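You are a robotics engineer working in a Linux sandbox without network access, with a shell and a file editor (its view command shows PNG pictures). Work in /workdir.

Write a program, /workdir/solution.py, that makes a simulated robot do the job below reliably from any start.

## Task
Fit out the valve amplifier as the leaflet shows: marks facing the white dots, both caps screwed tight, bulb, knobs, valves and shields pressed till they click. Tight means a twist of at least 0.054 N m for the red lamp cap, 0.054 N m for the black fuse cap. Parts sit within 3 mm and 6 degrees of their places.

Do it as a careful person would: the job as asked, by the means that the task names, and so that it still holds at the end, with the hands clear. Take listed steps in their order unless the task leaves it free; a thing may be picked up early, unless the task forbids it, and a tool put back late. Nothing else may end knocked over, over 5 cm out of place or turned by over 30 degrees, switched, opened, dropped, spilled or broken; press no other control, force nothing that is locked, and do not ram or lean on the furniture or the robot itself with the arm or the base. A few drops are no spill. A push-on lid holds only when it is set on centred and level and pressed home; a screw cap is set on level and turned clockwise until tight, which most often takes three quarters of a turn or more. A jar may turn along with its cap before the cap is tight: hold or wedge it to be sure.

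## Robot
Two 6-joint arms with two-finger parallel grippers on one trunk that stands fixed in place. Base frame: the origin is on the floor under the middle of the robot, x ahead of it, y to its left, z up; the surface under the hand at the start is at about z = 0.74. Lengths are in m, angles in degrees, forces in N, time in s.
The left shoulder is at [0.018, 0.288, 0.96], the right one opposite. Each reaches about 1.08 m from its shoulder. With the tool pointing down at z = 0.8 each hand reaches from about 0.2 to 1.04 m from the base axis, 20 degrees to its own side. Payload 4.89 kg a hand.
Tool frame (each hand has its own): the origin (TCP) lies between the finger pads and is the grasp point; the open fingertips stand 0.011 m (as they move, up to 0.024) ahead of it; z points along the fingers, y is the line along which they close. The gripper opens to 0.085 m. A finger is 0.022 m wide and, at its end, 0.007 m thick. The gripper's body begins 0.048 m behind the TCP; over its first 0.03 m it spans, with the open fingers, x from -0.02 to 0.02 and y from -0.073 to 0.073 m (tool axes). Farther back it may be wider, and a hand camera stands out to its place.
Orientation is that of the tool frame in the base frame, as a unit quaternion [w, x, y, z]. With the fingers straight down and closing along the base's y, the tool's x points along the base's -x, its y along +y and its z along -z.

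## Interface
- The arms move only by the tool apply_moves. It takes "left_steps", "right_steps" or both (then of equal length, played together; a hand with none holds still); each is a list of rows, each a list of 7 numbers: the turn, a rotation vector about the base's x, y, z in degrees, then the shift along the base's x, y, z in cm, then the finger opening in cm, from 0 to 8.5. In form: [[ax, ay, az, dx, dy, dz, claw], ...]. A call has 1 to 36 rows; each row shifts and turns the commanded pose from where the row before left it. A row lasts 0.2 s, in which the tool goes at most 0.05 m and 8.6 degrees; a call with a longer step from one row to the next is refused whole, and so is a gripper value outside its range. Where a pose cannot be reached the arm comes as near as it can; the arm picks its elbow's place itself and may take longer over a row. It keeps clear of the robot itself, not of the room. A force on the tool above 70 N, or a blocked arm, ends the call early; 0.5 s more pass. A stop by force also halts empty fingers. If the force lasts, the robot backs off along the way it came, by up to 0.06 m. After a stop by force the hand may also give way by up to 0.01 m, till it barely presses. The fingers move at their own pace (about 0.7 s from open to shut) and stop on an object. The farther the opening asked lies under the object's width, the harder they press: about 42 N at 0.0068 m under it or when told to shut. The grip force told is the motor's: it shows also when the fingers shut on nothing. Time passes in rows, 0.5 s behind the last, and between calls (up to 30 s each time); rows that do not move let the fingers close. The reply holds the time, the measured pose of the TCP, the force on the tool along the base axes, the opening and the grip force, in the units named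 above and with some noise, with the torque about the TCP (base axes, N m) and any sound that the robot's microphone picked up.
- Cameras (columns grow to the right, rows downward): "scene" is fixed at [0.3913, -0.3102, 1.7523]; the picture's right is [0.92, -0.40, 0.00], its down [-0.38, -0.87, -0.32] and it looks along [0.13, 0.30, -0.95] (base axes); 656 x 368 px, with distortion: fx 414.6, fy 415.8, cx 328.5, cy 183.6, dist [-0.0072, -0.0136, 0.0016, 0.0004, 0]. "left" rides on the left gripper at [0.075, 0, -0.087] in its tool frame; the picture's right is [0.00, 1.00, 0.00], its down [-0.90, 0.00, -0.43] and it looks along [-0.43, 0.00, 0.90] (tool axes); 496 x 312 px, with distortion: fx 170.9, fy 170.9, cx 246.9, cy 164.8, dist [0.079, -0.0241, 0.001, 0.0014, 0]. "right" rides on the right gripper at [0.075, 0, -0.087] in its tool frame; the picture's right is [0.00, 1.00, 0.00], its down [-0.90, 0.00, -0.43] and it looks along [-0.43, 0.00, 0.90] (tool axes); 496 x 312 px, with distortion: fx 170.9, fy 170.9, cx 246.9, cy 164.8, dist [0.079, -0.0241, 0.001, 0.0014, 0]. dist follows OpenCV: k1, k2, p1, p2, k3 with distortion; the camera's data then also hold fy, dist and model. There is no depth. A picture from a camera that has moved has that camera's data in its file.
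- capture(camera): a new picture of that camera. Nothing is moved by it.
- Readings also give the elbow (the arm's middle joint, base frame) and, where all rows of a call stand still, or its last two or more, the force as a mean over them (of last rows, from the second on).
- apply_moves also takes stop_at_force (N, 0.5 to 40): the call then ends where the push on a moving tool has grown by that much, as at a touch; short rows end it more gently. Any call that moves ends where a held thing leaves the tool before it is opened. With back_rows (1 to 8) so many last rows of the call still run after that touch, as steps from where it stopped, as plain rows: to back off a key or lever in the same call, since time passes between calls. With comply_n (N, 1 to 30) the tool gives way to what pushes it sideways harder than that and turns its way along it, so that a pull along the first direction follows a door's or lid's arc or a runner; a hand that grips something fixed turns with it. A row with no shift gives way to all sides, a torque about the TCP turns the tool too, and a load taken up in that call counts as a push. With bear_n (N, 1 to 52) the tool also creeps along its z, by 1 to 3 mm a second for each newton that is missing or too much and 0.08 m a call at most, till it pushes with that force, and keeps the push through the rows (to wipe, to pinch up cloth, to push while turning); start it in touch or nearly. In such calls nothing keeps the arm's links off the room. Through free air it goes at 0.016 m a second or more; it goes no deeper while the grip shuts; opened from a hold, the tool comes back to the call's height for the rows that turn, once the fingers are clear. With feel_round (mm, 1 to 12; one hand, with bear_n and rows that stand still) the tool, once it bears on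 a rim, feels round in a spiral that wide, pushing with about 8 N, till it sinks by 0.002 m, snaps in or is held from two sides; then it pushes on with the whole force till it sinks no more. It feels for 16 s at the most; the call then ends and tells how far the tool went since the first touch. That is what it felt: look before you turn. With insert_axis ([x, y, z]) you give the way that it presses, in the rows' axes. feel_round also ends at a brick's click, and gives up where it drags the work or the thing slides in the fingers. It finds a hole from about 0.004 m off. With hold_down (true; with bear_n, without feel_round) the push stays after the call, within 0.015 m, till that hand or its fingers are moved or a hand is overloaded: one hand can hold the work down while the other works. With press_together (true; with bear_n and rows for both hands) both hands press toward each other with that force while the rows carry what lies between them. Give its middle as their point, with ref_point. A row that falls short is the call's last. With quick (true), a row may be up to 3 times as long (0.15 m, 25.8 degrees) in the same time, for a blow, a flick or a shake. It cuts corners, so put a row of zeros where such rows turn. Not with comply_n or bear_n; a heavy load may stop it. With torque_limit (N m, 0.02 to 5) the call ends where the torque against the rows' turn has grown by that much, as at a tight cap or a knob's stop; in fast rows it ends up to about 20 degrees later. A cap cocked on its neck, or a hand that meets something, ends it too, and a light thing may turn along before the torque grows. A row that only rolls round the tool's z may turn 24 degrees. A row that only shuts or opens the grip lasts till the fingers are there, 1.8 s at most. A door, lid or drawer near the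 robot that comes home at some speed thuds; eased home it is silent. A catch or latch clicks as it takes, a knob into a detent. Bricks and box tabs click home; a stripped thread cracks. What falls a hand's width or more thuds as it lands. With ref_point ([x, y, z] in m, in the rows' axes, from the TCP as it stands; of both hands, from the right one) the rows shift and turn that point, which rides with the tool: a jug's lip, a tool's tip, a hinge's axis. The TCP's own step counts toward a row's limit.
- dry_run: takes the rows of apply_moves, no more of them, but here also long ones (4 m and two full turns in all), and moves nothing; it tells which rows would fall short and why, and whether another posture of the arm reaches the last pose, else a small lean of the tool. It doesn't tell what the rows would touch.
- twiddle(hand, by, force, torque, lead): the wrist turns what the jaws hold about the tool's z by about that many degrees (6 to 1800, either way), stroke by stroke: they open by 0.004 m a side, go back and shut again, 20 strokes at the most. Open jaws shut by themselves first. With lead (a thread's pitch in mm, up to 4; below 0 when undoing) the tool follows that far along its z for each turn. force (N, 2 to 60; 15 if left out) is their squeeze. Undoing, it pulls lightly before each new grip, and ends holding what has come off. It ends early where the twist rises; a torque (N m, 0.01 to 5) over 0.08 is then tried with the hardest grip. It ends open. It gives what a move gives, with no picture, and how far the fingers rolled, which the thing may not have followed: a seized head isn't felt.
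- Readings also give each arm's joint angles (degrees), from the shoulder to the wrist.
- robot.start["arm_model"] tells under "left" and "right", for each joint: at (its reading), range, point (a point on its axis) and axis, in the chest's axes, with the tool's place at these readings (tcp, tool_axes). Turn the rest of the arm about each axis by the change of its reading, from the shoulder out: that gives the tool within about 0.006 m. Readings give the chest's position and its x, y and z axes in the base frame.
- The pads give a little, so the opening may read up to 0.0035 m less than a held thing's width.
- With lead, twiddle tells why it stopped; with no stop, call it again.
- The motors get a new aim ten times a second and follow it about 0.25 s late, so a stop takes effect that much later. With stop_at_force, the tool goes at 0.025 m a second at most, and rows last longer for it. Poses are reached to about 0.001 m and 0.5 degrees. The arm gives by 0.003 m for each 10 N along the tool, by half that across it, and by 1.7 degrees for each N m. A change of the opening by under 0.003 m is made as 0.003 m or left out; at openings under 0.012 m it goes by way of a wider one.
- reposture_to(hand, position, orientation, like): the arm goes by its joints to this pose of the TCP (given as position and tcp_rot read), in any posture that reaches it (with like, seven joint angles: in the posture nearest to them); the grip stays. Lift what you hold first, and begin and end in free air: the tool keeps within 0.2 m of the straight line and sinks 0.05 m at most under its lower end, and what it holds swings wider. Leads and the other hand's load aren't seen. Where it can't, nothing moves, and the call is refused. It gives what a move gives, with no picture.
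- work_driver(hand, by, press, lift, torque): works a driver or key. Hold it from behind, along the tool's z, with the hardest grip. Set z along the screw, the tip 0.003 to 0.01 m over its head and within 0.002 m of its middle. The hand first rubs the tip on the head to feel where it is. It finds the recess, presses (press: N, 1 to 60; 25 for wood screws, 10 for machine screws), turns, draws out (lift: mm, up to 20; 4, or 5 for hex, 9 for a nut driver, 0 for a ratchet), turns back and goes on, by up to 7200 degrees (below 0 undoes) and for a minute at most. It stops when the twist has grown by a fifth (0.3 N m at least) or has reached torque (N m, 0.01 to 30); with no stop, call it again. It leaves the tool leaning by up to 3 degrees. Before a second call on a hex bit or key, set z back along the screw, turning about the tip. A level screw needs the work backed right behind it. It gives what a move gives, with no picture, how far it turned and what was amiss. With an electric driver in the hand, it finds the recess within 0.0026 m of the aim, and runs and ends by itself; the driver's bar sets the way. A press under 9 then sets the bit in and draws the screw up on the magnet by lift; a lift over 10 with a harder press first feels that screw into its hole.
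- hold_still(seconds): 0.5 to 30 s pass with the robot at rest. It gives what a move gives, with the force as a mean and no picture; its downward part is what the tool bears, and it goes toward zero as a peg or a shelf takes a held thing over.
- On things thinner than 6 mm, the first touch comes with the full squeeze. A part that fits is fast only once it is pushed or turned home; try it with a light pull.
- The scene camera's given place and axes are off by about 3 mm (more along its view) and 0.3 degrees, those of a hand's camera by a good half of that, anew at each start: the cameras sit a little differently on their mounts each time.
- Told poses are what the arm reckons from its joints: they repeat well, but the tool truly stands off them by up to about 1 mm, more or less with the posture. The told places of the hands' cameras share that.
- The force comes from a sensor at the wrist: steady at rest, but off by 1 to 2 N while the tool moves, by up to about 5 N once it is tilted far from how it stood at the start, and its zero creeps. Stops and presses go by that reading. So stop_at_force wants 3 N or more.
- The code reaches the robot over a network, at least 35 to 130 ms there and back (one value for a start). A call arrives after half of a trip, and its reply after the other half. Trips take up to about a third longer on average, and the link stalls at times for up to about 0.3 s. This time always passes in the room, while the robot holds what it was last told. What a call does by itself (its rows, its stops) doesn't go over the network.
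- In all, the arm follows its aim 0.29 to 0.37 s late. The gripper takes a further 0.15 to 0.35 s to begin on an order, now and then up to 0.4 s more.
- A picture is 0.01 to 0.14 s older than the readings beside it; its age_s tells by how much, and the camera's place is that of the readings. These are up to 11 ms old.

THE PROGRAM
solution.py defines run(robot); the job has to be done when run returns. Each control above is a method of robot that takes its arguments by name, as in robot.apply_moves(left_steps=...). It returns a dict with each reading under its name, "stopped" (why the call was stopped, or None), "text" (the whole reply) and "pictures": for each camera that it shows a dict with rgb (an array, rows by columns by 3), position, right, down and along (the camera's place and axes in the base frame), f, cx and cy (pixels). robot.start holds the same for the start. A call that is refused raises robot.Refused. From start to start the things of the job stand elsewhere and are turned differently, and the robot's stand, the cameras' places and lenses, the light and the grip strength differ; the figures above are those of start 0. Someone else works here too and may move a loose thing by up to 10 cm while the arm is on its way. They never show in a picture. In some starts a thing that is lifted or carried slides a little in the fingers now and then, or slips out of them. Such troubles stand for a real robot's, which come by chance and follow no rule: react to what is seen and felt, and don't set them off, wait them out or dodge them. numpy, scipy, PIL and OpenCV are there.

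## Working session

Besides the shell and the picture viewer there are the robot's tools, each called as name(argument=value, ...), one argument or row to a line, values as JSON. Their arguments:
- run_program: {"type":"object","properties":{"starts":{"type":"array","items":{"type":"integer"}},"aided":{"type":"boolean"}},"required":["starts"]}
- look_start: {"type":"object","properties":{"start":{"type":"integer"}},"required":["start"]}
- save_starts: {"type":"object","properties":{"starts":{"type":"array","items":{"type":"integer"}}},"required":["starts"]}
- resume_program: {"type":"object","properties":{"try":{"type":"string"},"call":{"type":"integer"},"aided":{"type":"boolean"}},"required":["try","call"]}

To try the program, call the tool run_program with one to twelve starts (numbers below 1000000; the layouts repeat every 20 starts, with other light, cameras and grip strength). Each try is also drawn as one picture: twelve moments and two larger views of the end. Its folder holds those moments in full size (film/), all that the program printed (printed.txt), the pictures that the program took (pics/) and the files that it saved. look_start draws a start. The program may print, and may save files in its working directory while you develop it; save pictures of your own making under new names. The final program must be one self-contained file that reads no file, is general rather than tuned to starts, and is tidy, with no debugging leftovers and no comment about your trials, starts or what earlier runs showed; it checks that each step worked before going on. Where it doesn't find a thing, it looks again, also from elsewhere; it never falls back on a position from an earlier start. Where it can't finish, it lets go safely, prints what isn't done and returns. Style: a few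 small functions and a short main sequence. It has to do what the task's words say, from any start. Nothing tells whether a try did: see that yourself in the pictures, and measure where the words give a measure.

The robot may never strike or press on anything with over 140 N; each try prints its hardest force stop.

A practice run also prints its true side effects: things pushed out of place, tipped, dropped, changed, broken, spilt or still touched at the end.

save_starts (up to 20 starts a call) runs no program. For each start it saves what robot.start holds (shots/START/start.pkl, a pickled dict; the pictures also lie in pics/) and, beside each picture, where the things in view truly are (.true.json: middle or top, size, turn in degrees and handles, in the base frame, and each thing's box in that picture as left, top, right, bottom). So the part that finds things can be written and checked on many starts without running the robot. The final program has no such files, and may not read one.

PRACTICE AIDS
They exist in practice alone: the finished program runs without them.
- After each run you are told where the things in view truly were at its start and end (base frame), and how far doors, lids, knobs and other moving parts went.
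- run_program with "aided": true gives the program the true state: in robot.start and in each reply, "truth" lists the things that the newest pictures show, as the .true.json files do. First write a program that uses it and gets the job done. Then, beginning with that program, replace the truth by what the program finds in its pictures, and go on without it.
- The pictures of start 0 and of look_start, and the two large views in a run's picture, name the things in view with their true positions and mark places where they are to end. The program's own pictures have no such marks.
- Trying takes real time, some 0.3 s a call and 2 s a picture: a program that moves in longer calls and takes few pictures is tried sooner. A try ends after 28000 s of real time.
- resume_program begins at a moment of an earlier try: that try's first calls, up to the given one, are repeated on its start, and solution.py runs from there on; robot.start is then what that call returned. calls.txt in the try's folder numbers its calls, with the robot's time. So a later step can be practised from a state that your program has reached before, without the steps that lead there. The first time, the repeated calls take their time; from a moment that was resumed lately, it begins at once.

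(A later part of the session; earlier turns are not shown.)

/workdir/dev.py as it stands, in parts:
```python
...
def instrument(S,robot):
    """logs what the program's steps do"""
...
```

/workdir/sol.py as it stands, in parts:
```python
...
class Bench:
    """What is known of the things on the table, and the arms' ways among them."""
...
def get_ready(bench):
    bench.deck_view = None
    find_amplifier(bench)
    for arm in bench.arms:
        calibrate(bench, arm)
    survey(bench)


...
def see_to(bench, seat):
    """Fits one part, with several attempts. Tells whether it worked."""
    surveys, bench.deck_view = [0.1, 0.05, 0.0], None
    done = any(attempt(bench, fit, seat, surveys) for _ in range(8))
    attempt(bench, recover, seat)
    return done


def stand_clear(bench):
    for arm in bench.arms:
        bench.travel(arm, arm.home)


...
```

View /workdir/runs/029_start9/film.png

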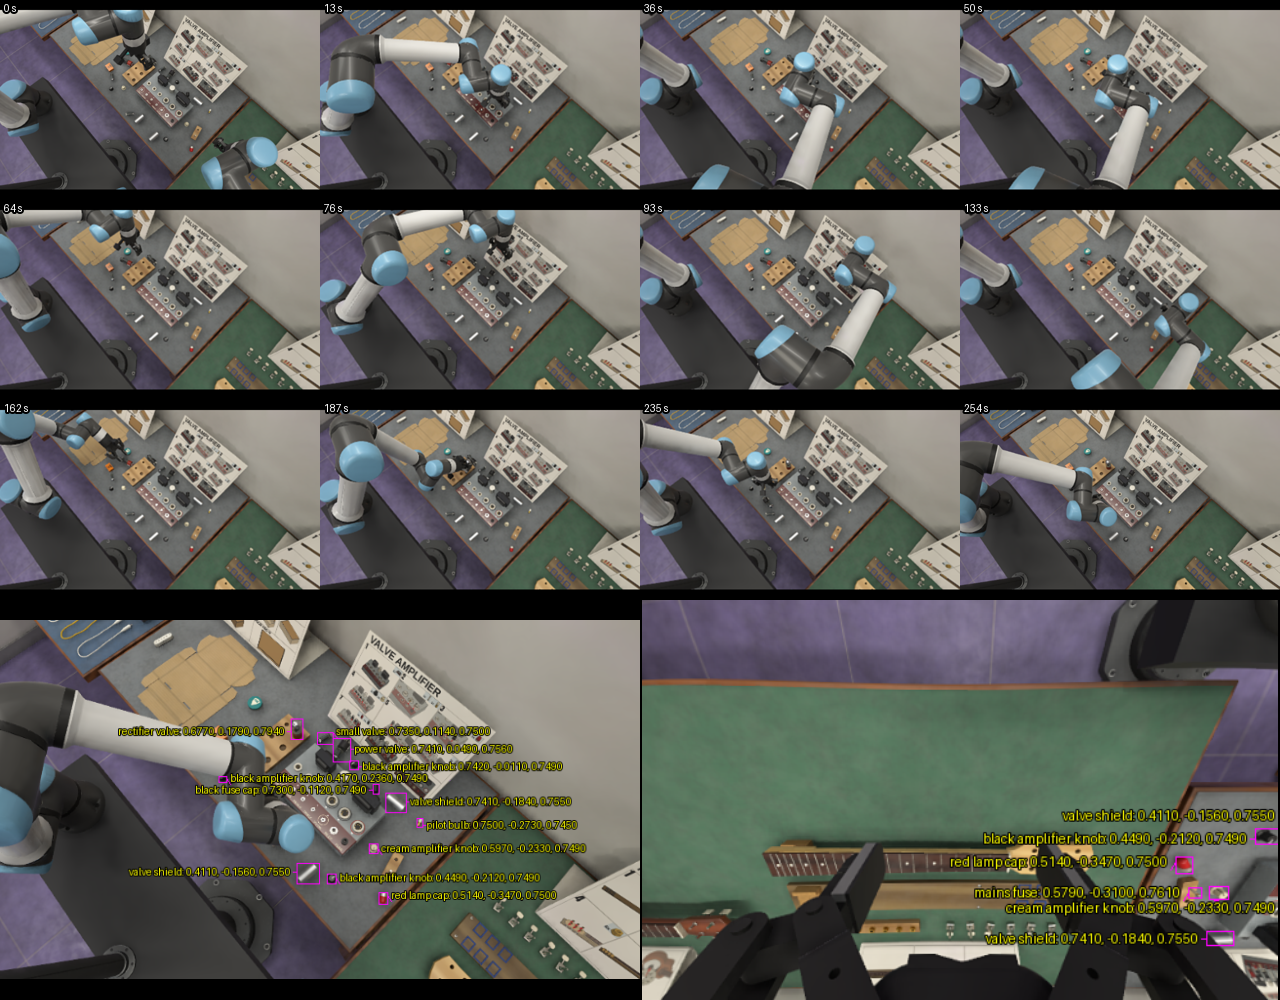

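```bash
cd /workdir && tail -2 runs/029_start9/calls.txt | cut -c1-200; cat > solution.py <<'E'
import sys; sys.path.insert(0,'/workdir')
import numpy as np
from PIL import Image
def run(robot):
    r=robot.hold_still(seconds=2)
    r=robot.apply_moves(left_steps=[[0,0,0,0,0,2,8.5]]*4+[[0,0,0,0,3,0,8.5]]*2)
    r=robot.capture(camera='left')
    print([(t['name'],np.round(t['centre'],3).tolist(),t['tilt']) for t in r['truth'] if 'power' in t['name']])
E
```

```text
93 252.4 s apply_moves
94 253.9 s apply_moves
```

resume_program(
  try="029_start9",
  call=94,
  aided=true,
)

```text
start 9: the program ran to its end; ended at 258 s after 3 calls; force stops 0; side effects: none; picture: runs/030_start9/film.png
truly, at the start (base frame, m): mains fuse middle [0.579, -0.31, 0.761], turned -75.0 degrees; small valve middle [0.471, 0.29, 0.75], turned -119.0 degrees; valve shield middle [0.418, -0.026, 0.755], turned -79.0 degrees; small valve middle [0.735, 0.114, 0.75], turned 169.0 degrees; valve shield middle [0.411, -0.156, 0.755], turned -79.0 degrees; small valve middle [0.399, 0.034, 0.75], turned -38.0 degrees; valve shield middle [0.741, -0.184, 0.755], turned -161.0 degrees; power valve middle [0.741, 0.049, 0.756], turned -169.0 degrees; power valve middle [0.73, 0.209, 0.756], turned 84.0 degrees; rectifier valve middle [0.604, 0.307, 0.756], turned -71.0 degrees; cream amplifier knob middle [0.597, -0.233, 0.749], turned 125.0 degrees; black amplifier knob middle [0.449, -0.212, 0.749], turned -105.0 degrees; black amplifier knob middle [0.742, -0.011, 0.749], turned 68.0 degrees; black amplifier knob middle [0.417, 0.236, 0.749], turned -99.0 degrees; cream amplifier knob middle [0.476, 0.188, 0.749], turned -42.0 degrees; pilot bulb middle [0.75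, -0.273, 0.745], turned -82.0 degrees
truly, at the end (base frame, m): mains fuse middle [0.579, -0.31, 0.761], turned -75.0 degrees; small valve middle [0.471, 0.29, 0.75], turned -119.0 degrees; valve shield middle [0.418, -0.026, 0.755], turned -79.0 degrees; small valve middle [0.735, 0.114, 0.75], turned 169.0 degrees; valve shield middle [0.411, -0.156, 0.755], turned -79.0 degrees; small valve middle [0.399, 0.034, 0.75], turned -38.0 degrees; valve shield middle [0.741, -0.184, 0.755], turned -161.0 degrees; power valve middle [0.741, 0.049, 0.756], turned -169.0 degrees; power valve middle [0.432, 0.071, 0.78], turned 103.0 degrees; rectifier valve middle [0.677, 0.179, 0.794], turned 180.0 degrees; cream amplifier knob middle [0.597, -0.233, 0.749], turned 125.0 degrees; black amplifier knob middle [0.449, -0.212, 0.749], turned -105.0 degrees; black amplifier knob middle [0.742, -0.011, 0.749], turned 68.0 degrees; black amplifier knob middle [0.417, 0.236, 0.749], turned -99.0 degrees; cream amplifier knob middle [0.476, 0.188, 0.749], turned -42.0 degrees; pilot bulb middle [0.75, -0.273, 0.745], turned -82.0 degrees
[('power valve', [0.741, 0.049, 0.756], 92), ('power valve', [0.432, 0.071, 0.78], 0)]
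```

```bash
cd /workdir; awk '{ if (length($0)>120) print FILENAME": "FNR": "length($0) }' sol.py; python -m pyflakes sol.py 2>&1 | head; cp sol.py sol_v3.py; cp sol.py solution.py
```

```text
sol.py: 209: 123
sol.py: 376: 125
sol.py: 451: 130
sol.py: 576: 122
sol.py: 658: 122
sol.py: 673: 123
sol.py: 678: 125
sol.py: 679: 122
sol.py: 680: 123
sol.py: 847: 125
sol.py: 874: 121
sol.py: 883: 123
sol.py: 918: 121
sol.py: 922: 125
sol.py: 929: 124
sol.py: 984: 123
sol.py: 1013: 122
sol.py: 1014: 122
sol.py: 1032: 125
sol.py: 1037: 124
sol.py: 1110: 128
sol.py: 1144: 123
sol.py: 1347: 123
python3.13: No module named pyflakes
```

run_program(
  starts=[202,203,206,209,211,213,214,215,216,217,218,219],
)

```text
start 202: the program ran to its end; ended at 1917 s after 835 calls; force stops 0; side effects: none; picture: runs/031_start202/film.png
truly, at the start (base frame, m): mains fuse middle [0.498, -0.223, 0.761], turned -95.0 degrees; small valve middle [0.587, 0.267, 0.75], turned -25.0 degrees; valve shield middle [0.625, -0.244, 0.755], turned -65.0 degrees; small valve middle [0.705, 0.194, 0.75], turned -82.0 degrees; valve shield middle [0.411, -0.229, 0.755], turned 8.0 degrees; small valve middle [0.539, 0.124, 0.75], turned -174.0 degrees; valve shield middle [0.701, -0.254, 0.755], turned -148.0 degrees; power valve middle [0.414, 0.232, 0.756], turned 114.0 degrees; power valve middle [0.381, 0.032, 0.756], turned 131.0 degrees; rectifier valve middle [0.386, -0.128, 0.756], turned -78.0 degrees; cream amplifier knob middle [0.455, -0.095, 0.749], turned 162.0 degrees; black amplifier knob middle [0.448, -0.151, 0.749], turned 153.0 degrees; black amplifier knob middle [0.544, -0.315, 0.749], turned -165.0 degrees; black amplifier knob middle [0.463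, -0.005, 0.749], turned 141.0 degrees; cream amplifier knob middle [0.731, -0.156, 0.749], turned 35.0 degrees; pilot bulb middle [0.398, -0.348, 0.745], turned -69.0 degrees
truly, at the end (base frame, m): small valve middle [0.596, 0.038, 0.818], turned 168.0 degrees; valve shield middle [0.625, -0.244, 0.755], turned -65.0 degrees; small valve middle [0.596, 0.084, 0.818], turned -175.0 degrees; valve shield middle [0.596, 0.084, 0.82], turned -178.0 degrees; small valve middle [0.539, 0.124, 0.75], turned -174.0 degrees; valve shield middle [0.596, 0.038, 0.82], turned 165.0 degrees; power valve middle [0.597, -0.111, 0.833], turned -88.0 degrees; power valve middle [0.596, -0.06, 0.833], turned -89.0 degrees; rectifier valve middle [0.596, -0.164, 0.839], turned -88.0 degrees; cream amplifier knob middle [0.54, -0.082, 0.802], turned -89.0 degrees; black amplifier knob middle [0.54, -0.04, 0.802], turned -90.0 degrees; black amplifier knob middle [0.54, 0.044, 0.802], turned -90.0 degrees; black amplifier knob middle [0.54, 0.002, 0.802], turned -89.0 degrees; cream amplifier knob middle [0.54, 0.086, 0.802], turned -92.0 degrees; red lamp cap middle [0.54, -0.125, 0.81], turned 84.0 degrees; black fuse cap middle [0.54, -0.168, 0.815], turned 95.0 degrees
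Trouble: the small valve is out of reach
Trouble: no small valve could be picked up
Trouble: no small valve could be picked up
Trouble: no small valve could be picked up
Trouble: no small valve could be picked up
Trouble: no small valve could be picked up
Trouble: no small valve could be picked up
Trouble: no small valve could be picked up
Trouble: the shield is the wrong way round
Not done: small valve, shield

start 203: the program ran to its end; ended at 1976 s after 831 calls; force stops 0; side effects: none; picture: runs/031_start203/film.png
truly, at the start (base frame, m): mains fuse middle [0.605, -0.229, 0.761], turned -109.0 degrees; small valve middle [0.445, -0.08, 0.75], turned -127.0 degrees; valve shield middle [0.498, -0.074, 0.755], turned -114.0 degrees; small valve middle [0.485, 0.27, 0.75], turned -6.0 degrees; valve shield middle [0.794, -0.009, 0.755], turned 154.0 degrees; small valve middle [0.682, 0.221, 0.778], turned -90.0 degrees; valve shield middle [0.656, -0.316, 0.755], turned -28.0 degrees; power valve middle [0.798, 0.121, 0.756], turned -85.0 degrees; power valve middle [0.741, 0.288, 0.756], turned 133.0 degrees; rectifier valve middle [0.745, 0.18, 0.756], turned -105.0 degrees; cream amplifier knob middle [0.559, -0.33, 0.749], turned -57.0 degrees; black amplifier knob middle [0.584, 0.293, 0.749], turned 119.0 degrees; black amplifier knob middle [0.547, -0.247, 0.749], turned -24.0 degrees; black amplifier knob middle [0.485, 0.142, 0.749], turned 69.0 degrees; cream amplifier knob middle [0.523, 0.087, 0.749], turned -84.0 degrees; pilot bulb middle [0.781, -0.179, 0.745], turned -5.0 degrees
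truly, at the end (base frame, m): small valve middle [0.646, 0.038, 0.818], turned -178.0 degrees; valve shield middle [0.646, 0.038, 0.82], turned 163.0 degrees; small valve middle [0.645, -0.008, 0.818], turned -171.0 degrees; valve shield middle [0.646, -0.008, 0.82], turned 164.0 degrees; small valve middle [0.646, 0.084, 0.818], turned -113.0 degrees; valve shield middle [0.646, 0.084, 0.82], turned -167.0 degrees; power valve middle [0.647, -0.06, 0.833], turned -89.0 degrees; power valve middle [0.647, -0.111, 0.833], turned -89.0 degrees; rectifier valve middle [0.646, -0.164, 0.839], turned -88.0 degrees; cream amplifier knob middle [0.59, -0.082, 0.802], turned -90.0 degrees; black amplifier knob middle [0.59, 0.044, 0.802], turned -90.0 degrees; black amplifier knob middle [0.59, -0.04, 0.802], turned -90.0 degrees; black amplifier knob middle [0.59, 0.002, 0.802], turned -90.0 degrees; cream amplifier knob middle [0.59, 0.086, 0.802], turned -90.0 degrees; red lamp cap middle [0.59, -0.125, 0.81], turned 90.0 degrees; black fuse cap middle [0.59, -0.168, 0.815], turned 93.0 degrees
Trouble: the arm was stopped on its way: stopped in row 13 (right hand): the held thing left the tool; the commanded pose is now the measured one
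Trouble: the fuse cap is the wrong way round
Trouble: the shield is the wrong way round
Trouble: the shield is the wrong way round
The amplifier is fitted out.

start 206: the program ran to its end; ended at 2140 s after 895 calls; force stops 0; side effects: none; picture: runs/031_start206/film.png
truly, at the start (base frame, m): mains fuse middle [0.563, -0.168, 0.761], turned -96.0 degrees; small valve middle [0.456, 0.027, 0.75], turned -102.0 degrees; valve shield middle [0.684, -0.222, 0.755], turned -125.0 degrees; small valve middle [0.562, 0.379, 0.75], turned 156.0 degrees; valve shield middle [0.765, -0.209, 0.755], turned 169.0 degrees; small valve middle [0.715, 0.394, 0.75], turned -148.0 degrees; valve shield middle [0.485, -0.102, 0.755], turned 69.0 degrees; power valve middle [0.507, 0.089, 0.756], turned 52.0 degrees; power valve middle [0.409, 0.184, 0.755], turned -51.0 degrees; rectifier valve middle [0.73, 0.274, 0.756], turned 47.0 degrees; cream amplifier knob middle [0.458, 0.191, 0.749], turned 13.0 degrees; black amplifier knob middle [0.623, 0.397, 0.749], turned 176.0 degrees; black amplifier knob middle [0.791, -0.087, 0.749], turned 0.0 degrees; black amplifier knob middle [0.779, 0.078, 0.749], turned -117.0 degrees; cream amplifier knob middle [0.516, 0.029, 0.749], turned 95.0 degrees; pilot bulb middle [0.692, -0.163, 0.745], turned 175.0 degrees
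truly, at the end (base frame, m): small valve middle [0.646, 0.184, 0.818], turned -180.0 degrees; valve shield middle [0.646, 0.138, 0.82], turned -165.0 degrees; small valve middle [0.646, 0.092, 0.818], turned 167.0 degrees; valve shield middle [0.646, 0.092, 0.82], turned 165.0 degrees; small valve middle [0.646, 0.138, 0.818], turned 179.0 degrees; valve shield middle [0.646, 0.184, 0.82], turned 175.0 degrees; power valve middle [0.646, 0.04, 0.833], turned -90.0 degrees; power valve middle [0.646, -0.011, 0.833], turned -90.0 degrees; rectifier valve middle [0.646, -0.064, 0.839], turned -91.0 degrees; cream amplifier knob middle [0.59, 0.018, 0.802], turned -89.0 degrees; black amplifier knob middle [0.59, 0.102, 0.802], turned -90.0 degrees; black amplifier knob middle [0.59, 0.144, 0.802], turned -90.0 degrees; black amplifier knob middle [0.59, 0.06, 0.802], turned -90.0 degrees; cream amplifier knob middle [0.59, 0.186, 0.802], turned -90.0 degrees; red lamp cap middle [0.59, -0.025, 0.81], turned 91.0 degrees; black fuse cap middle [0.59, -0.068, 0.815], turned 96.0 degrees
Trouble: the shield is the wrong way round
Trouble: the shield is the wrong way round
Trouble: the shield did not click
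The amplifier is fitted out.

start 209: the program ran to its end; ended at 2160 s after 919 calls; force stops 0; side effects: none; picture: runs/031_start209/film.png
truly, at the start (base frame, m): mains fuse middle [0.579, -0.31, 0.761], turned -75.0 degrees; small valve middle [0.471, 0.29, 0.75], turned -119.0 degrees; valve shield middle [0.418, -0.026, 0.755], turned -79.0 degrees; small valve middle [0.735, 0.114, 0.75], turned 169.0 degrees; valve shield middle [0.411, -0.156, 0.755], turned -79.0 degrees; small valve middle [0.399, 0.034, 0.75], turned -38.0 degrees; valve shield middle [0.741, -0.184, 0.755], turned -161.0 degrees; power valve middle [0.74, 0.05, 0.756], turned -169.0 degrees; power valve middle [0.73, 0.209, 0.756], turned 84.0 degrees; rectifier valve middle [0.604, 0.307, 0.756], turned -71.0 degrees; cream amplifier knob middle [0.597, -0.233, 0.749], turned 125.0 degrees; black amplifier knob middle [0.45, -0.212, 0.749], turned -105.0 degrees; black amplifier knob middle [0.742, -0.011, 0.749], turned 68.0 degrees; black amplifier knob middle [0.417, 0.236, 0.749], turned -99.0 degrees; cream amplifier knob middle [0.476, 0.189, 0.749], turned -42.0 degrees; pilot bulb middle [0.75, -0.273, 0.745], turned -82.0 degrees
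truly, at the end (base frame, m): small valve middle [0.596, 0.084, 0.818], turned 179.0 degrees; valve shield middle [0.596, 0.038, 0.82], turned 165.0 degrees; small valve middle [0.596, -0.008, 0.818], turned 169.0 degrees; valve shield middle [0.596, 0.084, 0.82], turned 165.0 degrees; small valve middle [0.596, 0.038, 0.818], turned -113.0 degrees; valve shield middle [0.596, -0.008, 0.82], turned 45.0 degrees; power valve middle [0.596, -0.06, 0.833], turned -89.0 degrees; power valve middle [0.597, -0.111, 0.833], turned -89.0 degrees; rectifier valve middle [0.596, -0.164, 0.839], turned -91.0 degrees; cream amplifier knob middle [0.54, -0.082, 0.802], turned -90.0 degrees; black amplifier knob middle [0.54, -0.04, 0.802], turned -90.0 degrees; black amplifier knob middle [0.54, 0.002, 0.802], turned -90.0 degrees; black amplifier knob middle [0.54, 0.044, 0.802], turned -90.0 degrees; cream amplifier knob middle [0.54, 0.086, 0.802], turned -90.0 degrees; red lamp cap middle [0.54, -0.125, 0.81], turned 87.0 degrees; black fuse cap middle [0.54, -0.168, 0.815], turned 89.0 degrees
Trouble: the fingers did not find the black knob
Trouble: the arm was stopped on its way: stopped in row 8 (right hand): the held thing left the tool; the commanded pose is now the measured one
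Trouble: the shield is the wrong way round
The amplifier is fitted out.

start 211: the program ran to its end; ended at 2174 s after 877 calls; force stops 0; side effects: none; picture: runs/031_start211/film.png
truly, at the start (base frame, m): small valve middle [0.797, 0.119, 0.75], turned -8.0 degrees; valve shield middle [0.629, -0.195, 0.755], turned -146.0 degrees; small valve middle [0.492, 0.34, 0.75], turned -135.0 degrees; valve shield middle [0.815, -0.113, 0.755], turned -168.0 degrees; small valve middle [0.757, 0.193, 0.75], turned -163.0 degrees; valve shield middle [0.49, -0.082, 0.755], turned 125.0 degrees; power valve middle [0.64, 0.356, 0.755], turned 30.0 degrees; power valve middle [0.692, 0.341, 0.755], turned 16.0 degrees; rectifier valve middle [0.466, 0.228, 0.757], turned 129.0 degrees; cream amplifier knob middle [0.503, 0.024, 0.749], turned -72.0 degrees; black amplifier knob middle [0.493, 0.109, 0.749], turned -110.0 degrees; black amplifier knob middle [0.688, -0.299, 0.749], turned -109.0 degrees; black amplifier knob middle [0.442, 0.034, 0.749], turned 100.0 degrees; cream amplifier knob middle [0.547, 0.347, 0.749], turned 86.0 degrees; pilot bulb middle [0.819, -0.268, 0.745], turned -170.0 degrees; red lamp cap middle [0.784, 0.007, 0.75], turned 48.0 degrees
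truly, at the end (base frame, m): small valve middle [0.646, 0.042, 0.818], turned -117.0 degrees; valve shield middle [0.646, 0.042, 0.82], turned 165.0 degrees; small valve middle [0.646, 0.134, 0.818], turned 179.0 degrees; valve shield middle [0.646, 0.134, 0.82], turned 165.0 degrees; small valve middle [0.646, 0.088, 0.818], turned 169.0 degrees; valve shield middle [0.646, 0.088, 0.82], turned -166.0 degrees; power valve middle [0.646, -0.061, 0.833], turned -89.0 degrees; power valve middle [0.646, -0.01, 0.833], turned -89.0 degrees; rectifier valve middle [0.646, -0.114, 0.839], turned -90.0 degrees; cream amplifier knob middle [0.59, -0.032, 0.802], turned -90.0 degrees; black amplifier knob middle [0.59, 0.01, 0.802], turned -90.0 degrees; black amplifier knob middle [0.59, 0.052, 0.802], turned -90.0 degrees; black amplifier knob middle [0.59, 0.094, 0.802], turned -90.0 degrees; cream amplifier knob middle [0.59, 0.136, 0.802], turned -90.0 degrees; red lamp cap middle [0.59, -0.075, 0.81], turned 96.0 degrees; black fuse cap middle [0.59, -0.118, 0.815], turned 90.0 degrees
Trouble: the fingers did not find the cream knob
Trouble: the shield is the wrong way round
Trouble: the shield is the wrong way round
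Trouble: the shield is the wrong way round
The amplifier is fitted out.

start 213: the program ran to its end; ended at 2082 s after 861 calls; force stops 0; side effects: none; picture: runs/031_start213/film.png
truly, at the start (base frame, m): small valve middle [0.606, 0.382, 0.75], turned -152.0 degrees; valve shield middle [0.736, -0.192, 0.755], turned -119.0 degrees; small valve middle [0.66, 0.407, 0.75], turned 15.0 degrees; valve shield middle [0.926, -0.24, 0.755], turned 152.0 degrees; small valve middle [0.539, 0.196, 0.75], turned 4.0 degrees; valve shield middle [0.657, -0.23, 0.755], turned 98.0 degrees; power valve middle [0.76, 0.27, 0.756], turned 138.0 degrees; power valve middle [0.516, 0.291, 0.756], turned 156.0 degrees; rectifier valve middle [0.474, -0.022, 0.756], turned 17.0 degrees; cream amplifier knob middle [0.488, 0.04, 0.749], turned 25.0 degrees; black amplifier knob middle [0.822, 0.187, 0.749], turned 11.0 degrees; black amplifier knob middle [0.561, -0.046, 0.749], turned -168.0 degrees; black amplifier knob middle [0.561, -0.185, 0.749], turned -149.0 degrees; cream amplifier knob middle [0.837, 0.061, 0.749], turned -17.0 degrees; pilot bulb middle [0.836, -0.054, 0.745], turned -168.0 degrees; red lamp cap middle [0.548, -0.131, 0.75], turned -62.0 degrees
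truly, at the end (base frame, m): small valve middle [0.696, 0.184, 0.818], turned 178.0 degrees; valve shield middle [0.696, 0.184, 0.82], turned -165.0 degrees; small valve middle [0.696, 0.138, 0.818], turned -179.0 degrees; valve shield middle [0.696, 0.092, 0.82], turned 165.0 degrees; small valve middle [0.696, 0.092, 0.818], turned 170.0 degrees; valve shield middle [0.696, 0.138, 0.82], turned -165.0 degrees; power valve middle [0.696, 0.04, 0.833], turned -90.0 degrees; power valve middle [0.696, -0.011, 0.833], turned -91.0 degrees; rectifier valve middle [0.696, -0.064, 0.839], turned -89.0 degrees; cream amplifier knob middle [0.64, 0.018, 0.802], turned -89.0 degrees; black amplifier knob middle [0.64, 0.144, 0.802], turned -90.0 degrees; black amplifier knob middle [0.64, 0.06, 0.802], turned -90.0 degrees; black amplifier knob middle [0.64, 0.102, 0.802], turned -90.0 degrees; cream amplifier knob middle [0.64, 0.186, 0.802], turned -90.0 degrees; red lamp cap middle [0.64, -0.025, 0.81], turned 92.0 degrees; black fuse cap middle [0.64, -0.068, 0.815], turned 94.0 degrees
Trouble: the fingers did not find the black knob
Trouble: the shield is the wrong way round
Trouble: the shield is the wrong way round
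Trouble: the shield is the wrong way round
The amplifier is fitted out.

start 214: the program ran to its end; ended at 2025 s after 866 calls; force stops 0; side effects: none; picture: runs/031_start214/film.png
truly, at the start (base frame, m): mains fuse middle [0.703, -0.225, 0.761], turned -105.0 degrees; small valve middle [0.75, 0.27, 0.75], turned 41.0 degrees; valve shield middle [0.544, -0.229, 0.755], turned 151.0 degrees; small valve middle [0.724, 0.332, 0.75], turned -78.0 degrees; valve shield middle [0.783, 0.025, 0.755], turned -168.0 degrees; small valve middle [0.456, 0.243, 0.75], turned 176.0 degrees; valve shield middle [0.796, -0.308, 0.755], turned 84.0 degrees; power valve middle [0.492, 0.122, 0.756], turned -102.0 degrees; power valve middle [0.683, 0.34, 0.756], turned -8.0 degrees; rectifier valve middle [0.779, 0.18, 0.756], turned 136.0 degrees; cream amplifier knob middle [0.626, -0.182, 0.749], turned -129.0 degrees; black amplifier knob middle [0.444, 0.16, 0.749], turned -163.0 degrees; black amplifier knob middle [0.448, -0.3, 0.749], turned -62.0 degrees; black amplifier knob middle [0.527, 0.336, 0.749], turned 167.0 degrees; cream amplifier knob middle [0.451, -0.165, 0.749], turned 77.0 degrees; pilot bulb middle [0.434, -0.214, 0.745], turned 156.0 degrees
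truly, at the end (base frame, m): small valve middle [0.646, 0.134, 0.818], turned -174.0 degrees; valve shield middle [0.646, 0.134, 0.82], turned -47.0 degrees; small valve middle [0.646, 0.042, 0.818], turned 146.0 degrees; valve shield middle [0.646, 0.042, 0.82], turned -123.0 degrees; small valve middle [0.646, 0.088, 0.818], turned -168.0 degrees; valve shield middle [0.646, 0.088, 0.82], turned -174.0 degrees; power valve middle [0.646, -0.061, 0.833], turned -90.0 degrees; power valve middle [0.646, -0.01, 0.832], turned -90.0 degrees; rectifier valve middle [0.647, -0.114, 0.839], turned -91.0 degrees; cream amplifier knob middle [0.59, 0.136, 0.802], turned -90.0 degrees; black amplifier knob middle [0.59, 0.094, 0.802], turned -90.0 degrees; black amplifier knob middle [0.59, 0.01, 0.802], turned -90.0 degrees; black amplifier knob middle [0.59, 0.052, 0.802], turned -90.0 degrees; cream amplifier knob middle [0.59, -0.032, 0.802], turned -89.0 degrees; red lamp cap middle [0.59, -0.075, 0.81], turned 81.0 degrees; black fuse cap middle [0.59, -0.118, 0.815], turned 90.0 degrees
Trouble: the fuse cap is the wrong way round
Trouble: the shield is the wrong way round
Trouble: the shield is the wrong way round
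The amplifier is fitted out.

start 215: the program ran to its end; ended at 2084 s after 862 calls; force stops 0; side effects: none; picture: runs/031_start215/film.png
truly, at the start (base frame, m): mains fuse middle [0.678, -0.169, 0.761], turned -96.0 degrees; small valve middle [0.444, 0.29, 0.75], turned -135.0 degrees; valve shield middle [0.657, -0.107, 0.755], turned -71.0 degrees; small valve middle [0.541, 0.414, 0.75], turned -179.0 degrees; valve shield middle [0.412, 0.005, 0.755], turned 73.0 degrees; small valve middle [0.692, 0.436, 0.75], turned -171.0 degrees; valve shield middle [0.559, -0.108, 0.755], turned -42.0 degrees; power valve middle [0.62, 0.424, 0.755], turned -129.0 degrees; power valve middle [0.424, 0.353, 0.756], turned 122.0 degrees; rectifier valve middle [0.714, 0.312, 0.756], turned 31.0 degrees; cream amplifier knob middle [0.45, -0.145, 0.749], turned -101.0 degrees; black amplifier knob middle [0.433, 0.182, 0.749], turned 48.0 degrees; black amplifier knob middle [0.466, 0.125, 0.749], turned -123.0 degrees; black amplifier knob middle [0.442, 0.455, 0.749], turned -116.0 degrees; cream amplifier knob middle [0.408, -0.072, 0.749], turned 13.0 degrees; pilot bulb middle [0.821, -0.196, 0.745], turned -63.0 degrees
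truly, at the end (base frame, m): small valve middle [0.596, 0.188, 0.818], turned 178.0 degrees; valve shield middle [0.596, 0.188, 0.819], turned -176.0 degrees; small valve middle [0.596, 0.142, 0.818], turned -171.0 degrees; valve shield middle [0.596, 0.234, 0.819], turned 176.0 degrees; small valve middle [0.596, 0.234, 0.818], turned 122.0 degrees; valve shield middle [0.596, 0.142, 0.82], turned 162.0 degrees; power valve middle [0.596, 0.09, 0.832], turned -90.0 degrees; power valve middle [0.596, 0.039, 0.833], turned -90.0 degrees; rectifier valve middle [0.596, -0.014, 0.839], turned -91.0 degrees; cream amplifier knob middle [0.54, 0.236, 0.802], turned -91.0 degrees; black amplifier knob middle [0.54, 0.152, 0.802], turned -91.0 degrees; black amplifier knob middle [0.54, 0.11, 0.802], turned -90.0 degrees; black amplifier knob middle [0.54, 0.194, 0.802], turned -90.0 degrees; cream amplifier knob middle [0.54, 0.068, 0.802], turned -90.0 degrees; red lamp cap middle [0.54, 0.025, 0.81], turned 90.0 degrees; black fuse cap middle [0.54, -0.018, 0.815], turned 92.0 degrees
Trouble: the fingers did not find the bulb
The amplifier is fitted out.

start 216: the program ran to its end; ended at 2169 s after 931 calls; force stops 0; side effects: none; picture: runs/031_start216/film.png
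truly, at the start (base frame, m): mains fuse middle [0.636, -0.391, 0.761], turned -62.0 degrees; small valve middle [0.42, 0.16, 0.75], turned 112.0 degrees; valve shield middle [0.529, -0.305, 0.755], turned -104.0 degrees; small valve middle [0.396, 0.061, 0.75], turned -85.0 degrees; valve shield middle [0.448, -0.143, 0.755], turned -96.0 degrees; small valve middle [0.453, 0.21, 0.75], turned -135.0 degrees; valve shield middle [0.746, -0.116, 0.755], turned -135.0 degrees; power valve middle [0.674, 0.231, 0.756], turned -109.0 degrees; power valve middle [0.716, 0.177, 0.756], turned 63.0 degrees; rectifier valve middle [0.724, -0.038, 0.756], turned 84.0 degrees; cream amplifier knob middle [0.674, -0.302, 0.749], turned 102.0 degrees; black amplifier knob middle [0.399, -0.066, 0.749], turned -92.0 degrees; black amplifier knob middle [0.461, -0.2, 0.749], turned -168.0 degrees; black amplifier knob middle [0.446, -0.01, 0.749], turned -115.0 degrees; cream amplifier knob middle [0.384, -0.29, 0.749], turned 164.0 degrees; pilot bulb middle [0.456, -0.268, 0.745], turned -171.0 degrees
truly, at the end (base frame, m): small valve middle [0.596, -0.012, 0.818], turned -168.0 degrees; valve shield middle [0.596, -0.058, 0.82], turned 135.0 degrees; small valve middle [0.596, 0.034, 0.818], turned 178.0 degrees; valve shield middle [0.596, 0.034, 0.82], turned -165.0 degrees; small valve middle [0.596, -0.058, 0.818], turned 170.0 degrees; valve shield middle [0.596, -0.012, 0.82], turned -165.0 degrees; power valve middle [0.596, -0.161, 0.833], turned -90.0 degrees; power valve middle [0.596, -0.11, 0.833], turned -90.0 degrees; rectifier valve middle [0.596, -0.214, 0.838], turned -89.0 degrees; cream amplifier knob middle [0.54, -0.132, 0.802], turned -91.0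 degrees; black amplifier knob middle [0.54, -0.006, 0.802], turned -90.0 degrees; black amplifier knob middle [0.54, -0.09, 0.802], turned -90.0 degrees; black amplifier knob middle [0.54, -0.048, 0.802], turned -90.0 degrees; cream amplifier knob middle [0.54, 0.036, 0.802], turned -90.0 degrees; red lamp cap middle [0.54, -0.175, 0.81], turned 58.0 degrees; black fuse cap middle [0.54, -0.218, 0.815], turned 93.0 degrees
Trouble: the shield is the wrong way round
Trouble: the shield is the wrong way round
Trouble: the shield is the wrong way round
Trouble: the rectifier has left the fingers
The amplifier is fitted out.

start 217: the program ran to its end; ended at 2143 s after 870 calls; force stops 0; side effects: none; picture: runs/031_start217/film.png
truly, at the start (base frame, m): mains fuse middle [0.629, -0.145, 0.761], turned -85.0 degrees; small valve middle [0.764, 0.316, 0.75], turned -37.0 degrees; valve shield middle [0.436, -0.057, 0.755], turned 60.0 degrees; small valve middle [0.719, 0.126, 0.75], turned 91.0 degrees; valve shield middle [0.38, -0.221, 0.755], turned -147.0 degrees; small valve middle [0.555, 0.366, 0.751], turned 83.0 degrees; valve shield middle [0.535, -0.201, 0.755], turned 127.0 degrees; power valve middle [0.696, 0.364, 0.755], turned 104.0 degrees; power valve middle [0.747, 0.403, 0.756], turned -172.0 degrees; rectifier valve middle [0.44, 0.268, 0.756], turned 43.0 degrees; cream amplifier knob middle [0.737, -0.059, 0.749], turned -113.0 degrees; black amplifier knob middle [0.442, 0.114, 0.749], turned 29.0 degrees; black amplifier knob middle [0.376, -0.143, 0.749], turned 73.0 degrees; black amplifier knob middle [0.447, 0.328, 0.749], turned 30.0 degrees; cream amplifier knob middle [0.424, -0.146, 0.749], turned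 2.0 degrees; pilot bulb middle [0.512, -0.117, 0.745], turned -87.0 degrees
truly, at the end (base frame, m): small valve middle [0.596, 0.092, 0.818], turned -124.0 degrees; valve shield middle [0.596, 0.184, 0.82], turned 175.0 degrees; small valve middle [0.596, 0.184, 0.818], turned -145.0 degrees; valve shield middle [0.596, 0.092, 0.82], turned -166.0 degrees; small valve middle [0.596, 0.138, 0.818], turned 144.0 degrees; valve shield middle [0.596, 0.138, 0.82], turned 166.0 degrees; power valve middle [0.595, 0.04, 0.833], turned -90.0 degrees; power valve middle [0.596, -0.011, 0.833], turned -89.0 degrees; rectifier valve middle [0.596, -0.064, 0.839], turned -91.0 degrees; cream amplifier knob middle [0.54, 0.186, 0.802], turned -90.0 degrees; black amplifier knob middle [0.54, 0.102, 0.802], turned -90.0 degrees; black amplifier knob middle [0.54, 0.144, 0.802], turned -90.0 degrees; black amplifier knob middle [0.54, 0.06, 0.802], turned -90.0 degrees; cream amplifier knob middle [0.54, 0.018, 0.802], turned -90.0 degrees; red lamp cap middle [0.54, -0.025, 0.81], turned 95.0 degrees; black fuse cap middle [0.54, -0.068, 0.815], turned 98.0 degrees
Trouble: the fingers did not find the fuse
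Trouble: the shield is the wrong way round
Trouble: the shield is the wrong way round
Trouble: the power valve has left the fingers
The amplifier is fitted out.

start 218: the program ran to its end; ended at 1962 s after 843 calls; force stops 0; side effects: none; picture: runs/031_start218/film.png
truly, at the start (base frame, m): mains fuse middle [0.623, -0.084, 0.761], turned -110.0 degrees; small valve middle [0.394, 0.317, 0.75], turned 73.0 degrees; valve shield middle [0.795, -0.143, 0.755], turned 102.0 degrees; small valve middle [0.448, 0.38, 0.75], turned 87.0 degrees; valve shield middle [0.739, -0.079, 0.755], turned 0.0 degrees; small valve middle [0.694, 0.405, 0.75], turned -165.0 degrees; valve shield middle [0.526, -0.138, 0.755], turned -100.0 degrees; power valve middle [0.431, 0.142, 0.755], turned -162.0 degrees; power valve middle [0.763, 0.336, 0.756], turned -164.0 degrees; rectifier valve middle [0.63, 0.437, 0.756], turned 11.0 degrees; cream amplifier knob middle [0.45, 0.3, 0.749], turned -133.0 degrees; black amplifier knob middle [0.415, 0.033, 0.749], turned 125.0 degrees; black amplifier knob middle [0.465, 0.024, 0.749], turned -16.0 degrees; black amplifier knob middle [0.472, -0.076, 0.749], turned -18.0 degrees; cream amplifier knob middle [0.436, -0.141, 0.749], turned -92.0 degrees; pilot bulb middle [0.436, -0.191, 0.745], turned -178.0 degrees
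truly, at the end (base frame, m): small valve middle [0.596, 0.234, 0.818], turned -179.0 degrees; valve shield middle [0.596, 0.188, 0.82], turned 164.0 degrees; small valve middle [0.596, 0.188, 0.818], turned -179.0 degrees; valve shield middle [0.596, 0.142, 0.82], turned -176.0 degrees; small valve middle [0.596, 0.142, 0.818], turned 171.0 degrees; valve shield middle [0.596, 0.234, 0.82], turned -164.0 degrees; power valve middle [0.596, 0.09, 0.833], turned -90.0 degrees; power valve middle [0.596, 0.039, 0.833], turned -89.0 degrees; rectifier valve middle [0.596, -0.014, 0.839], turned -88.0 degrees; cream amplifier knob middle [0.54, 0.068, 0.802], turned -90.0 degrees; black amplifier knob middle [0.54, 0.194, 0.802], turned -91.0 degrees; black amplifier knob middle [0.54, 0.152, 0.802], turned -91.0 degrees; black amplifier knob middle [0.54, 0.11, 0.802], turned -90.0 degrees; cream amplifier knob middle [0.54, 0.236, 0.802], turned -90.0 degrees; red lamp cap middle [0.54, 0.025, 0.81], turned 91.0 degrees; black fuse cap middle [0.54, -0.018, 0.815], turned 95.0 degrees
Trouble: the fuse cap is the wrong way round
Trouble: the shield is the wrong way round
Trouble: the shield is the wrong way round
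The amplifier is fitted out.

start 219: the program ran to its end; ended at 1929 s after 853 calls; force stops 0; side effects: none; picture: runs/031_start219/film.png
truly, at the start (base frame, m): mains fuse middle [0.669, -0.26, 0.761], turned -65.0 degrees; small valve middle [0.683, 0.292, 0.75], turned 115.0 degrees; valve shield middle [0.509, -0.164, 0.755], turned 113.0 degrees; small valve middle [0.768, 0.189, 0.75], turned 106.0 degrees; valve shield middle [0.542, -0.334, 0.755], turned 129.0 degrees; small valve middle [0.755, 0.25, 0.75], turned 6.0 degrees; valve shield middle [0.467, -0.328, 0.755], turned 39.0 degrees; power valve middle [0.481, 0.269, 0.756], turned 21.0 degrees; power valve middle [0.791, 0.127, 0.756], turned -74.0 degrees; rectifier valve middle [0.437, -0.033, 0.756], turned 150.0 degrees; cream amplifier knob middle [0.497, 0.081, 0.749], turned 111.0 degrees; black amplifier knob middle [0.527, -0.048, 0.749], turned -98.0 degrees; black amplifier knob middle [0.789, 0.038, 0.749], turned 117.0 degrees; black amplifier knob middle [0.446, 0.052, 0.749], turned 169.0 degrees; cream amplifier knob middle [0.584, -0.263, 0.749], turned -152.0 degrees; pilot bulb middle [0.609, -0.334, 0.745], turned -102.0 degrees
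truly, at the end (base frame, m): small valve middle [0.646, 0.084, 0.818], turned 177.0 degrees; valve shield middle [0.646, -0.008, 0.82], turned -147.0 degrees; small valve middle [0.646, -0.008, 0.818], turned 146.0 degrees; valve shield middle [0.646, 0.038, 0.82], turned -149.0 degrees; small valve middle [0.646, 0.038, 0.818], turned -178.0 degrees; valve shield middle [0.646, 0.084, 0.82], turned -177.0 degrees; power valve middle [0.646, -0.111, 0.833], turned -90.0 degrees; power valve middle [0.646, -0.06, 0.833], turned -89.0 degrees; rectifier valve middle [0.647, -0.164, 0.839], turned -89.0 degrees; cream amplifier knob middle [0.59, 0.086, 0.802], turned -90.0 degrees; black amplifier knob middle [0.59, -0.04, 0.802], turned -90.0 degrees; black amplifier knob middle [0.59, 0.044, 0.802], turned -90.0 degrees; black amplifier knob middle [0.59, 0.002, 0.802], turned -90.0 degrees; cream amplifier knob middle [0.59, -0.082, 0.802], turned -91.0 degrees; red lamp cap middle [0.59, -0.125, 0.81], turned 164.0 degrees; black fuse cap middle [0.59, -0.168, 0.815], turned 94.0 degrees
Trouble: the fingers did not find the lamp cap
Trouble: the shield is the wrong way round
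Trouble: the shield cannot reach its seat
Trouble: the shield is the wrong way round
The amplifier is fitted out.
```

```bash
cd /workdir; cat > solution.py <<'E'
import sys; sys.path.insert(0,'/workdir')
import dev, sol
def run(robot):
    spy=dev.instrument(sol,robot); b=sol.Bench(spy); sol.get_ready(b)
    for s in sol.SEATS[9:12]: sol.see_to(b,s)
    sol.stand_clear(b)
E
```

```text
(no output)
```

run_program(
  starts=[202,222,242,262],
  aided=true,
)

```text
start 202: the program ran to its end; ended at 361 s after 159 calls; force stops 0; side effects: none; picture: runs/032_start202/film.png
truly, at the start (base frame, m): mains fuse middle [0.498, -0.223, 0.761], turned -95.0 degrees; small valve middle [0.587, 0.267, 0.75], turned -25.0 degrees; valve shield middle [0.625, -0.244, 0.755], turned -65.0 degrees; small valve middle [0.705, 0.194, 0.75], turned -82.0 degrees; valve shield middle [0.411, -0.229, 0.755], turned 8.0 degrees; small valve middle [0.539, 0.124, 0.75], turned -174.0 degrees; valve shield middle [0.701, -0.254, 0.755], turned -148.0 degrees; power valve middle [0.414, 0.232, 0.756], turned 114.0 degrees; power valve middle [0.381, 0.032, 0.756], turned 131.0 degrees; rectifier valve middle [0.386, -0.128, 0.756], turned -78.0 degrees; cream amplifier knob middle [0.455, -0.095, 0.749], turned 162.0 degrees; black amplifier knob middle [0.448, -0.151, 0.749], turned 153.0 degrees; black amplifier knob middle [0.544, -0.315, 0.749], turned -165.0 degrees; black amplifier knob middle [0.463, -0.005, 0.749], turned 141.0 degrees; cream amplifier knob middle [0.731, -0.156, 0.749], turned 35.0 degrees; pilot bulb middle [0.398, -0.348, 0.745], turned -69.0 degrees
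truly, at the end (base frame, m): mains fuse middle [0.498, -0.223, 0.761], turned -95.0 degrees; small valve middle [0.596, 0.038, 0.818], turned -166.0 degrees; valve shield middle [0.625, -0.244, 0.755], turned -65.0 degrees; small valve middle [0.596, 0.084, 0.818], turned -168.0 degrees; valve shield middle [0.411, -0.229, 0.755], turned 8.0 degrees; small valve middle [0.596, -0.008, 0.818], turned -123.0 degrees; valve shield middle [0.701, -0.254, 0.755], turned -148.0 degrees; power valve middle [0.414, 0.232, 0.756], turned 114.0 degrees; power valve middle [0.381, 0.032, 0.756], turned 131.0 degrees; rectifier valve middle [0.386, -0.128, 0.756], turned -78.0 degrees; cream amplifier knob middle [0.455, -0.095, 0.749], turned 162.0 degrees; black amplifier knob middle [0.448, -0.151, 0.749], turned 153.0 degrees; black amplifier knob middle [0.544, -0.315, 0.749], turned -165.0 degrees; black amplifier knob middle [0.463, -0.005, 0.749], turned 141.0 degrees; cream amplifier knob middle [0.731, -0.156, 0.749], turned 35.0 degrees; pilot bulb middle [0.398, -0.348, 0.745], turned -69.0 degrees

start 222: the program ran to its end; ended at 379 s after 175 calls; force stops 0; side effects: none; picture: runs/032_start222/film.png
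truly, at the start (base frame, m): mains fuse middle [0.498, -0.223, 0.761], turned -95.0 degrees; small valve middle [0.587, 0.267, 0.75], turned -25.0 degrees; valve shield middle [0.625, -0.244, 0.755], turned -65.0 degrees; small valve middle [0.705, 0.194, 0.75], turned -82.0 degrees; valve shield middle [0.411, -0.229, 0.755], turned 8.0 degrees; small valve middle [0.539, 0.124, 0.75], turned -174.0 degrees; valve shield middle [0.701, -0.254, 0.755], turned -148.0 degrees; power valve middle [0.414, 0.232, 0.756], turned 114.0 degrees; power valve middle [0.381, 0.032, 0.756], turned 131.0 degrees; rectifier valve middle [0.386, -0.128, 0.756], turned -78.0 degrees; cream amplifier knob middle [0.455, -0.095, 0.749], turned 162.0 degrees; black amplifier knob middle [0.448, -0.151, 0.749], turned 153.0 degrees; black amplifier knob middle [0.544, -0.315, 0.749], turned -165.0 degrees; black amplifier knob middle [0.463, -0.005, 0.749], turned 141.0 degrees; cream amplifier knob middle [0.731, -0.156, 0.749], turned 35.0 degrees; pilot bulb middle [0.398, -0.348, 0.745], turned -69.0 degrees
truly, at the end (base frame, m): mains fuse middle [0.498, -0.223, 0.761], turned -95.0 degrees; small valve middle [0.596, 0.038, 0.818], turned 172.0 degrees; valve shield middle [0.625, -0.244, 0.755], turned -65.0 degrees; small valve middle [0.596, 0.084, 0.818], turned -176.0 degrees; valve shield middle [0.411, -0.229, 0.755], turned 8.0 degrees; small valve middle [0.596, -0.008, 0.818], turned -145.0 degrees; valve shield middle [0.701, -0.254, 0.755], turned -148.0 degrees; power valve middle [0.414, 0.232, 0.756], turned 114.0 degrees; power valve middle [0.381, 0.032, 0.756], turned 131.0 degrees; rectifier valve middle [0.386, -0.128, 0.756], turned -78.0 degrees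; cream amplifier knob middle [0.455, -0.095, 0.749], turned 162.0 degrees; black amplifier knob middle [0.448, -0.151, 0.749], turned 153.0 degrees; black amplifier knob middle [0.544, -0.315, 0.749], turned -165.0 degrees; black amplifier knob middle [0.463, -0.005, 0.749], turned 141.0 degrees; cream amplifier knob middle [0.731, -0.156, 0.749], turned 35.0 degrees; pilot bulb middle [0.398, -0.348, 0.745], turned -69.0 degrees

start 242: the program ran to its end; ended at 394 s after 168 calls; force stops 0; side effects: none; picture: runs/032_start242/film.png
truly, at the start (base frame, m): mains fuse middle [0.498, -0.223, 0.761], turned -95.0 degrees; small valve middle [0.587, 0.267, 0.75], turned -25.0 degrees; valve shield middle [0.625, -0.244, 0.755], turned -65.0 degrees; small valve middle [0.705, 0.194, 0.75], turned -82.0 degrees; valve shield middle [0.411, -0.229, 0.755], turned 8.0 degrees; small valve middle [0.539, 0.124, 0.75], turned -174.0 degrees; valve shield middle [0.701, -0.254, 0.755], turned -148.0 degrees; power valve middle [0.414, 0.232, 0.756], turned 114.0 degrees; power valve middle [0.381, 0.032, 0.756], turned 131.0 degrees; rectifier valve middle [0.386, -0.128, 0.756], turned -78.0 degrees; cream amplifier knob middle [0.455, -0.095, 0.749], turned 162.0 degrees; black amplifier knob middle [0.448, -0.151, 0.749], turned 153.0 degrees; black amplifier knob middle [0.544, -0.315, 0.749], turned -165.0 degrees; black amplifier knob middle [0.463, -0.005, 0.749], turned 141.0 degrees; cream amplifier knob middle [0.731, -0.156, 0.749], turned 35.0 degrees; pilot bulb middle [0.398, -0.348, 0.745], turned -69.0 degrees
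truly, at the end (base frame, m): mains fuse middle [0.498, -0.223, 0.761], turned -95.0 degrees; small valve middle [0.596, 0.038, 0.818], turned -164.0 degrees; valve shield middle [0.625, -0.244, 0.755], turned -65.0 degrees; small valve middle [0.595, 0.084, 0.818], turned -174.0 degrees; valve shield middle [0.411, -0.229, 0.755], turned 8.0 degrees; small valve middle [0.596, -0.008, 0.818], turned 147.0 degrees; valve shield middle [0.701, -0.254, 0.755], turned -148.0 degrees; power valve middle [0.414, 0.232, 0.756], turned 114.0 degrees; power valve middle [0.381, 0.032, 0.756], turned 131.0 degrees; rectifier valve middle [0.386, -0.128, 0.756], turned -78.0 degrees; cream amplifier knob middle [0.455, -0.095, 0.749], turned 162.0 degrees; black amplifier knob middle [0.448, -0.151, 0.749], turned 153.0 degrees; black amplifier knob middle [0.544, -0.315, 0.749], turned -165.0 degrees; black amplifier knob middle [0.463, -0.005, 0.749], turned 141.0 degrees; cream amplifier knob middle [0.731, -0.156, 0.749], turned 35.0 degrees; pilot bulb middle [0.398, -0.348, 0.745], turned -69.0 degrees

start 262: the program ran to its end; ended at 428 s after 191 calls; force stops 0; side effects: none; picture: runs/032_start262/film.png
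truly, at the start (base frame, m): mains fuse middle [0.498, -0.223, 0.761], turned -95.0 degrees; small valve middle [0.587, 0.267, 0.75], turned -25.0 degrees; valve shield middle [0.625, -0.244, 0.755], turned -65.0 degrees; small valve middle [0.705, 0.194, 0.75], turned -82.0 degrees; valve shield middle [0.411, -0.229, 0.755], turned 8.0 degrees; small valve middle [0.539, 0.124, 0.75], turned -174.0 degrees; valve shield middle [0.701, -0.254, 0.755], turned -148.0 degrees; power valve middle [0.414, 0.232, 0.756], turned 114.0 degrees; power valve middle [0.381, 0.032, 0.756], turned 131.0 degrees; rectifier valve middle [0.386, -0.128, 0.756], turned -78.0 degrees; cream amplifier knob middle [0.455, -0.095, 0.749], turned 162.0 degrees; black amplifier knob middle [0.448, -0.151, 0.749], turned 153.0 degrees; black amplifier knob middle [0.544, -0.315, 0.749], turned -165.0 degrees; black amplifier knob middle [0.463, -0.005, 0.749], turned 141.0 degrees; cream amplifier knob middle [0.731, -0.156, 0.749], turned 35.0 degrees; pilot bulb middle [0.398, -0.348, 0.745], turned -69.0 degrees
truly, at the end (base frame, m): mains fuse middle [0.498, -0.223, 0.761], turned -95.0 degrees; small valve middle [0.596, 0.038, 0.818], turned -169.0 degrees; valve shield middle [0.625, -0.244, 0.755], turned -65.0 degrees; small valve middle [0.596, 0.084, 0.818], turned -163.0 degrees; valve shield middle [0.411, -0.229, 0.755], turned 8.0 degrees; small valve middle [0.596, -0.008, 0.818], turned -147.0 degrees; valve shield middle [0.701, -0.254, 0.755], turned -148.0 degrees; power valve middle [0.414, 0.232, 0.756], turned 114.0 degrees; power valve middle [0.381, 0.032, 0.756], turned 131.0 degrees; rectifier valve middle [0.386, -0.128, 0.756], turned -78.0 degrees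; cream amplifier knob middle [0.455, -0.095, 0.749], turned 162.0 degrees; black amplifier knob middle [0.448, -0.151, 0.749], turned 153.0 degrees; black amplifier knob middle [0.544, -0.315, 0.749], turned -165.0 degrees; black amplifier knob middle [0.463, -0.005, 0.749], turned 141.0 degrees; cream amplifier knob middle [0.731, -0.156, 0.749], turned 35.0 degrees; pilot bulb middle [0.398, -0.348, 0.745], turned -69.0 degrees
```

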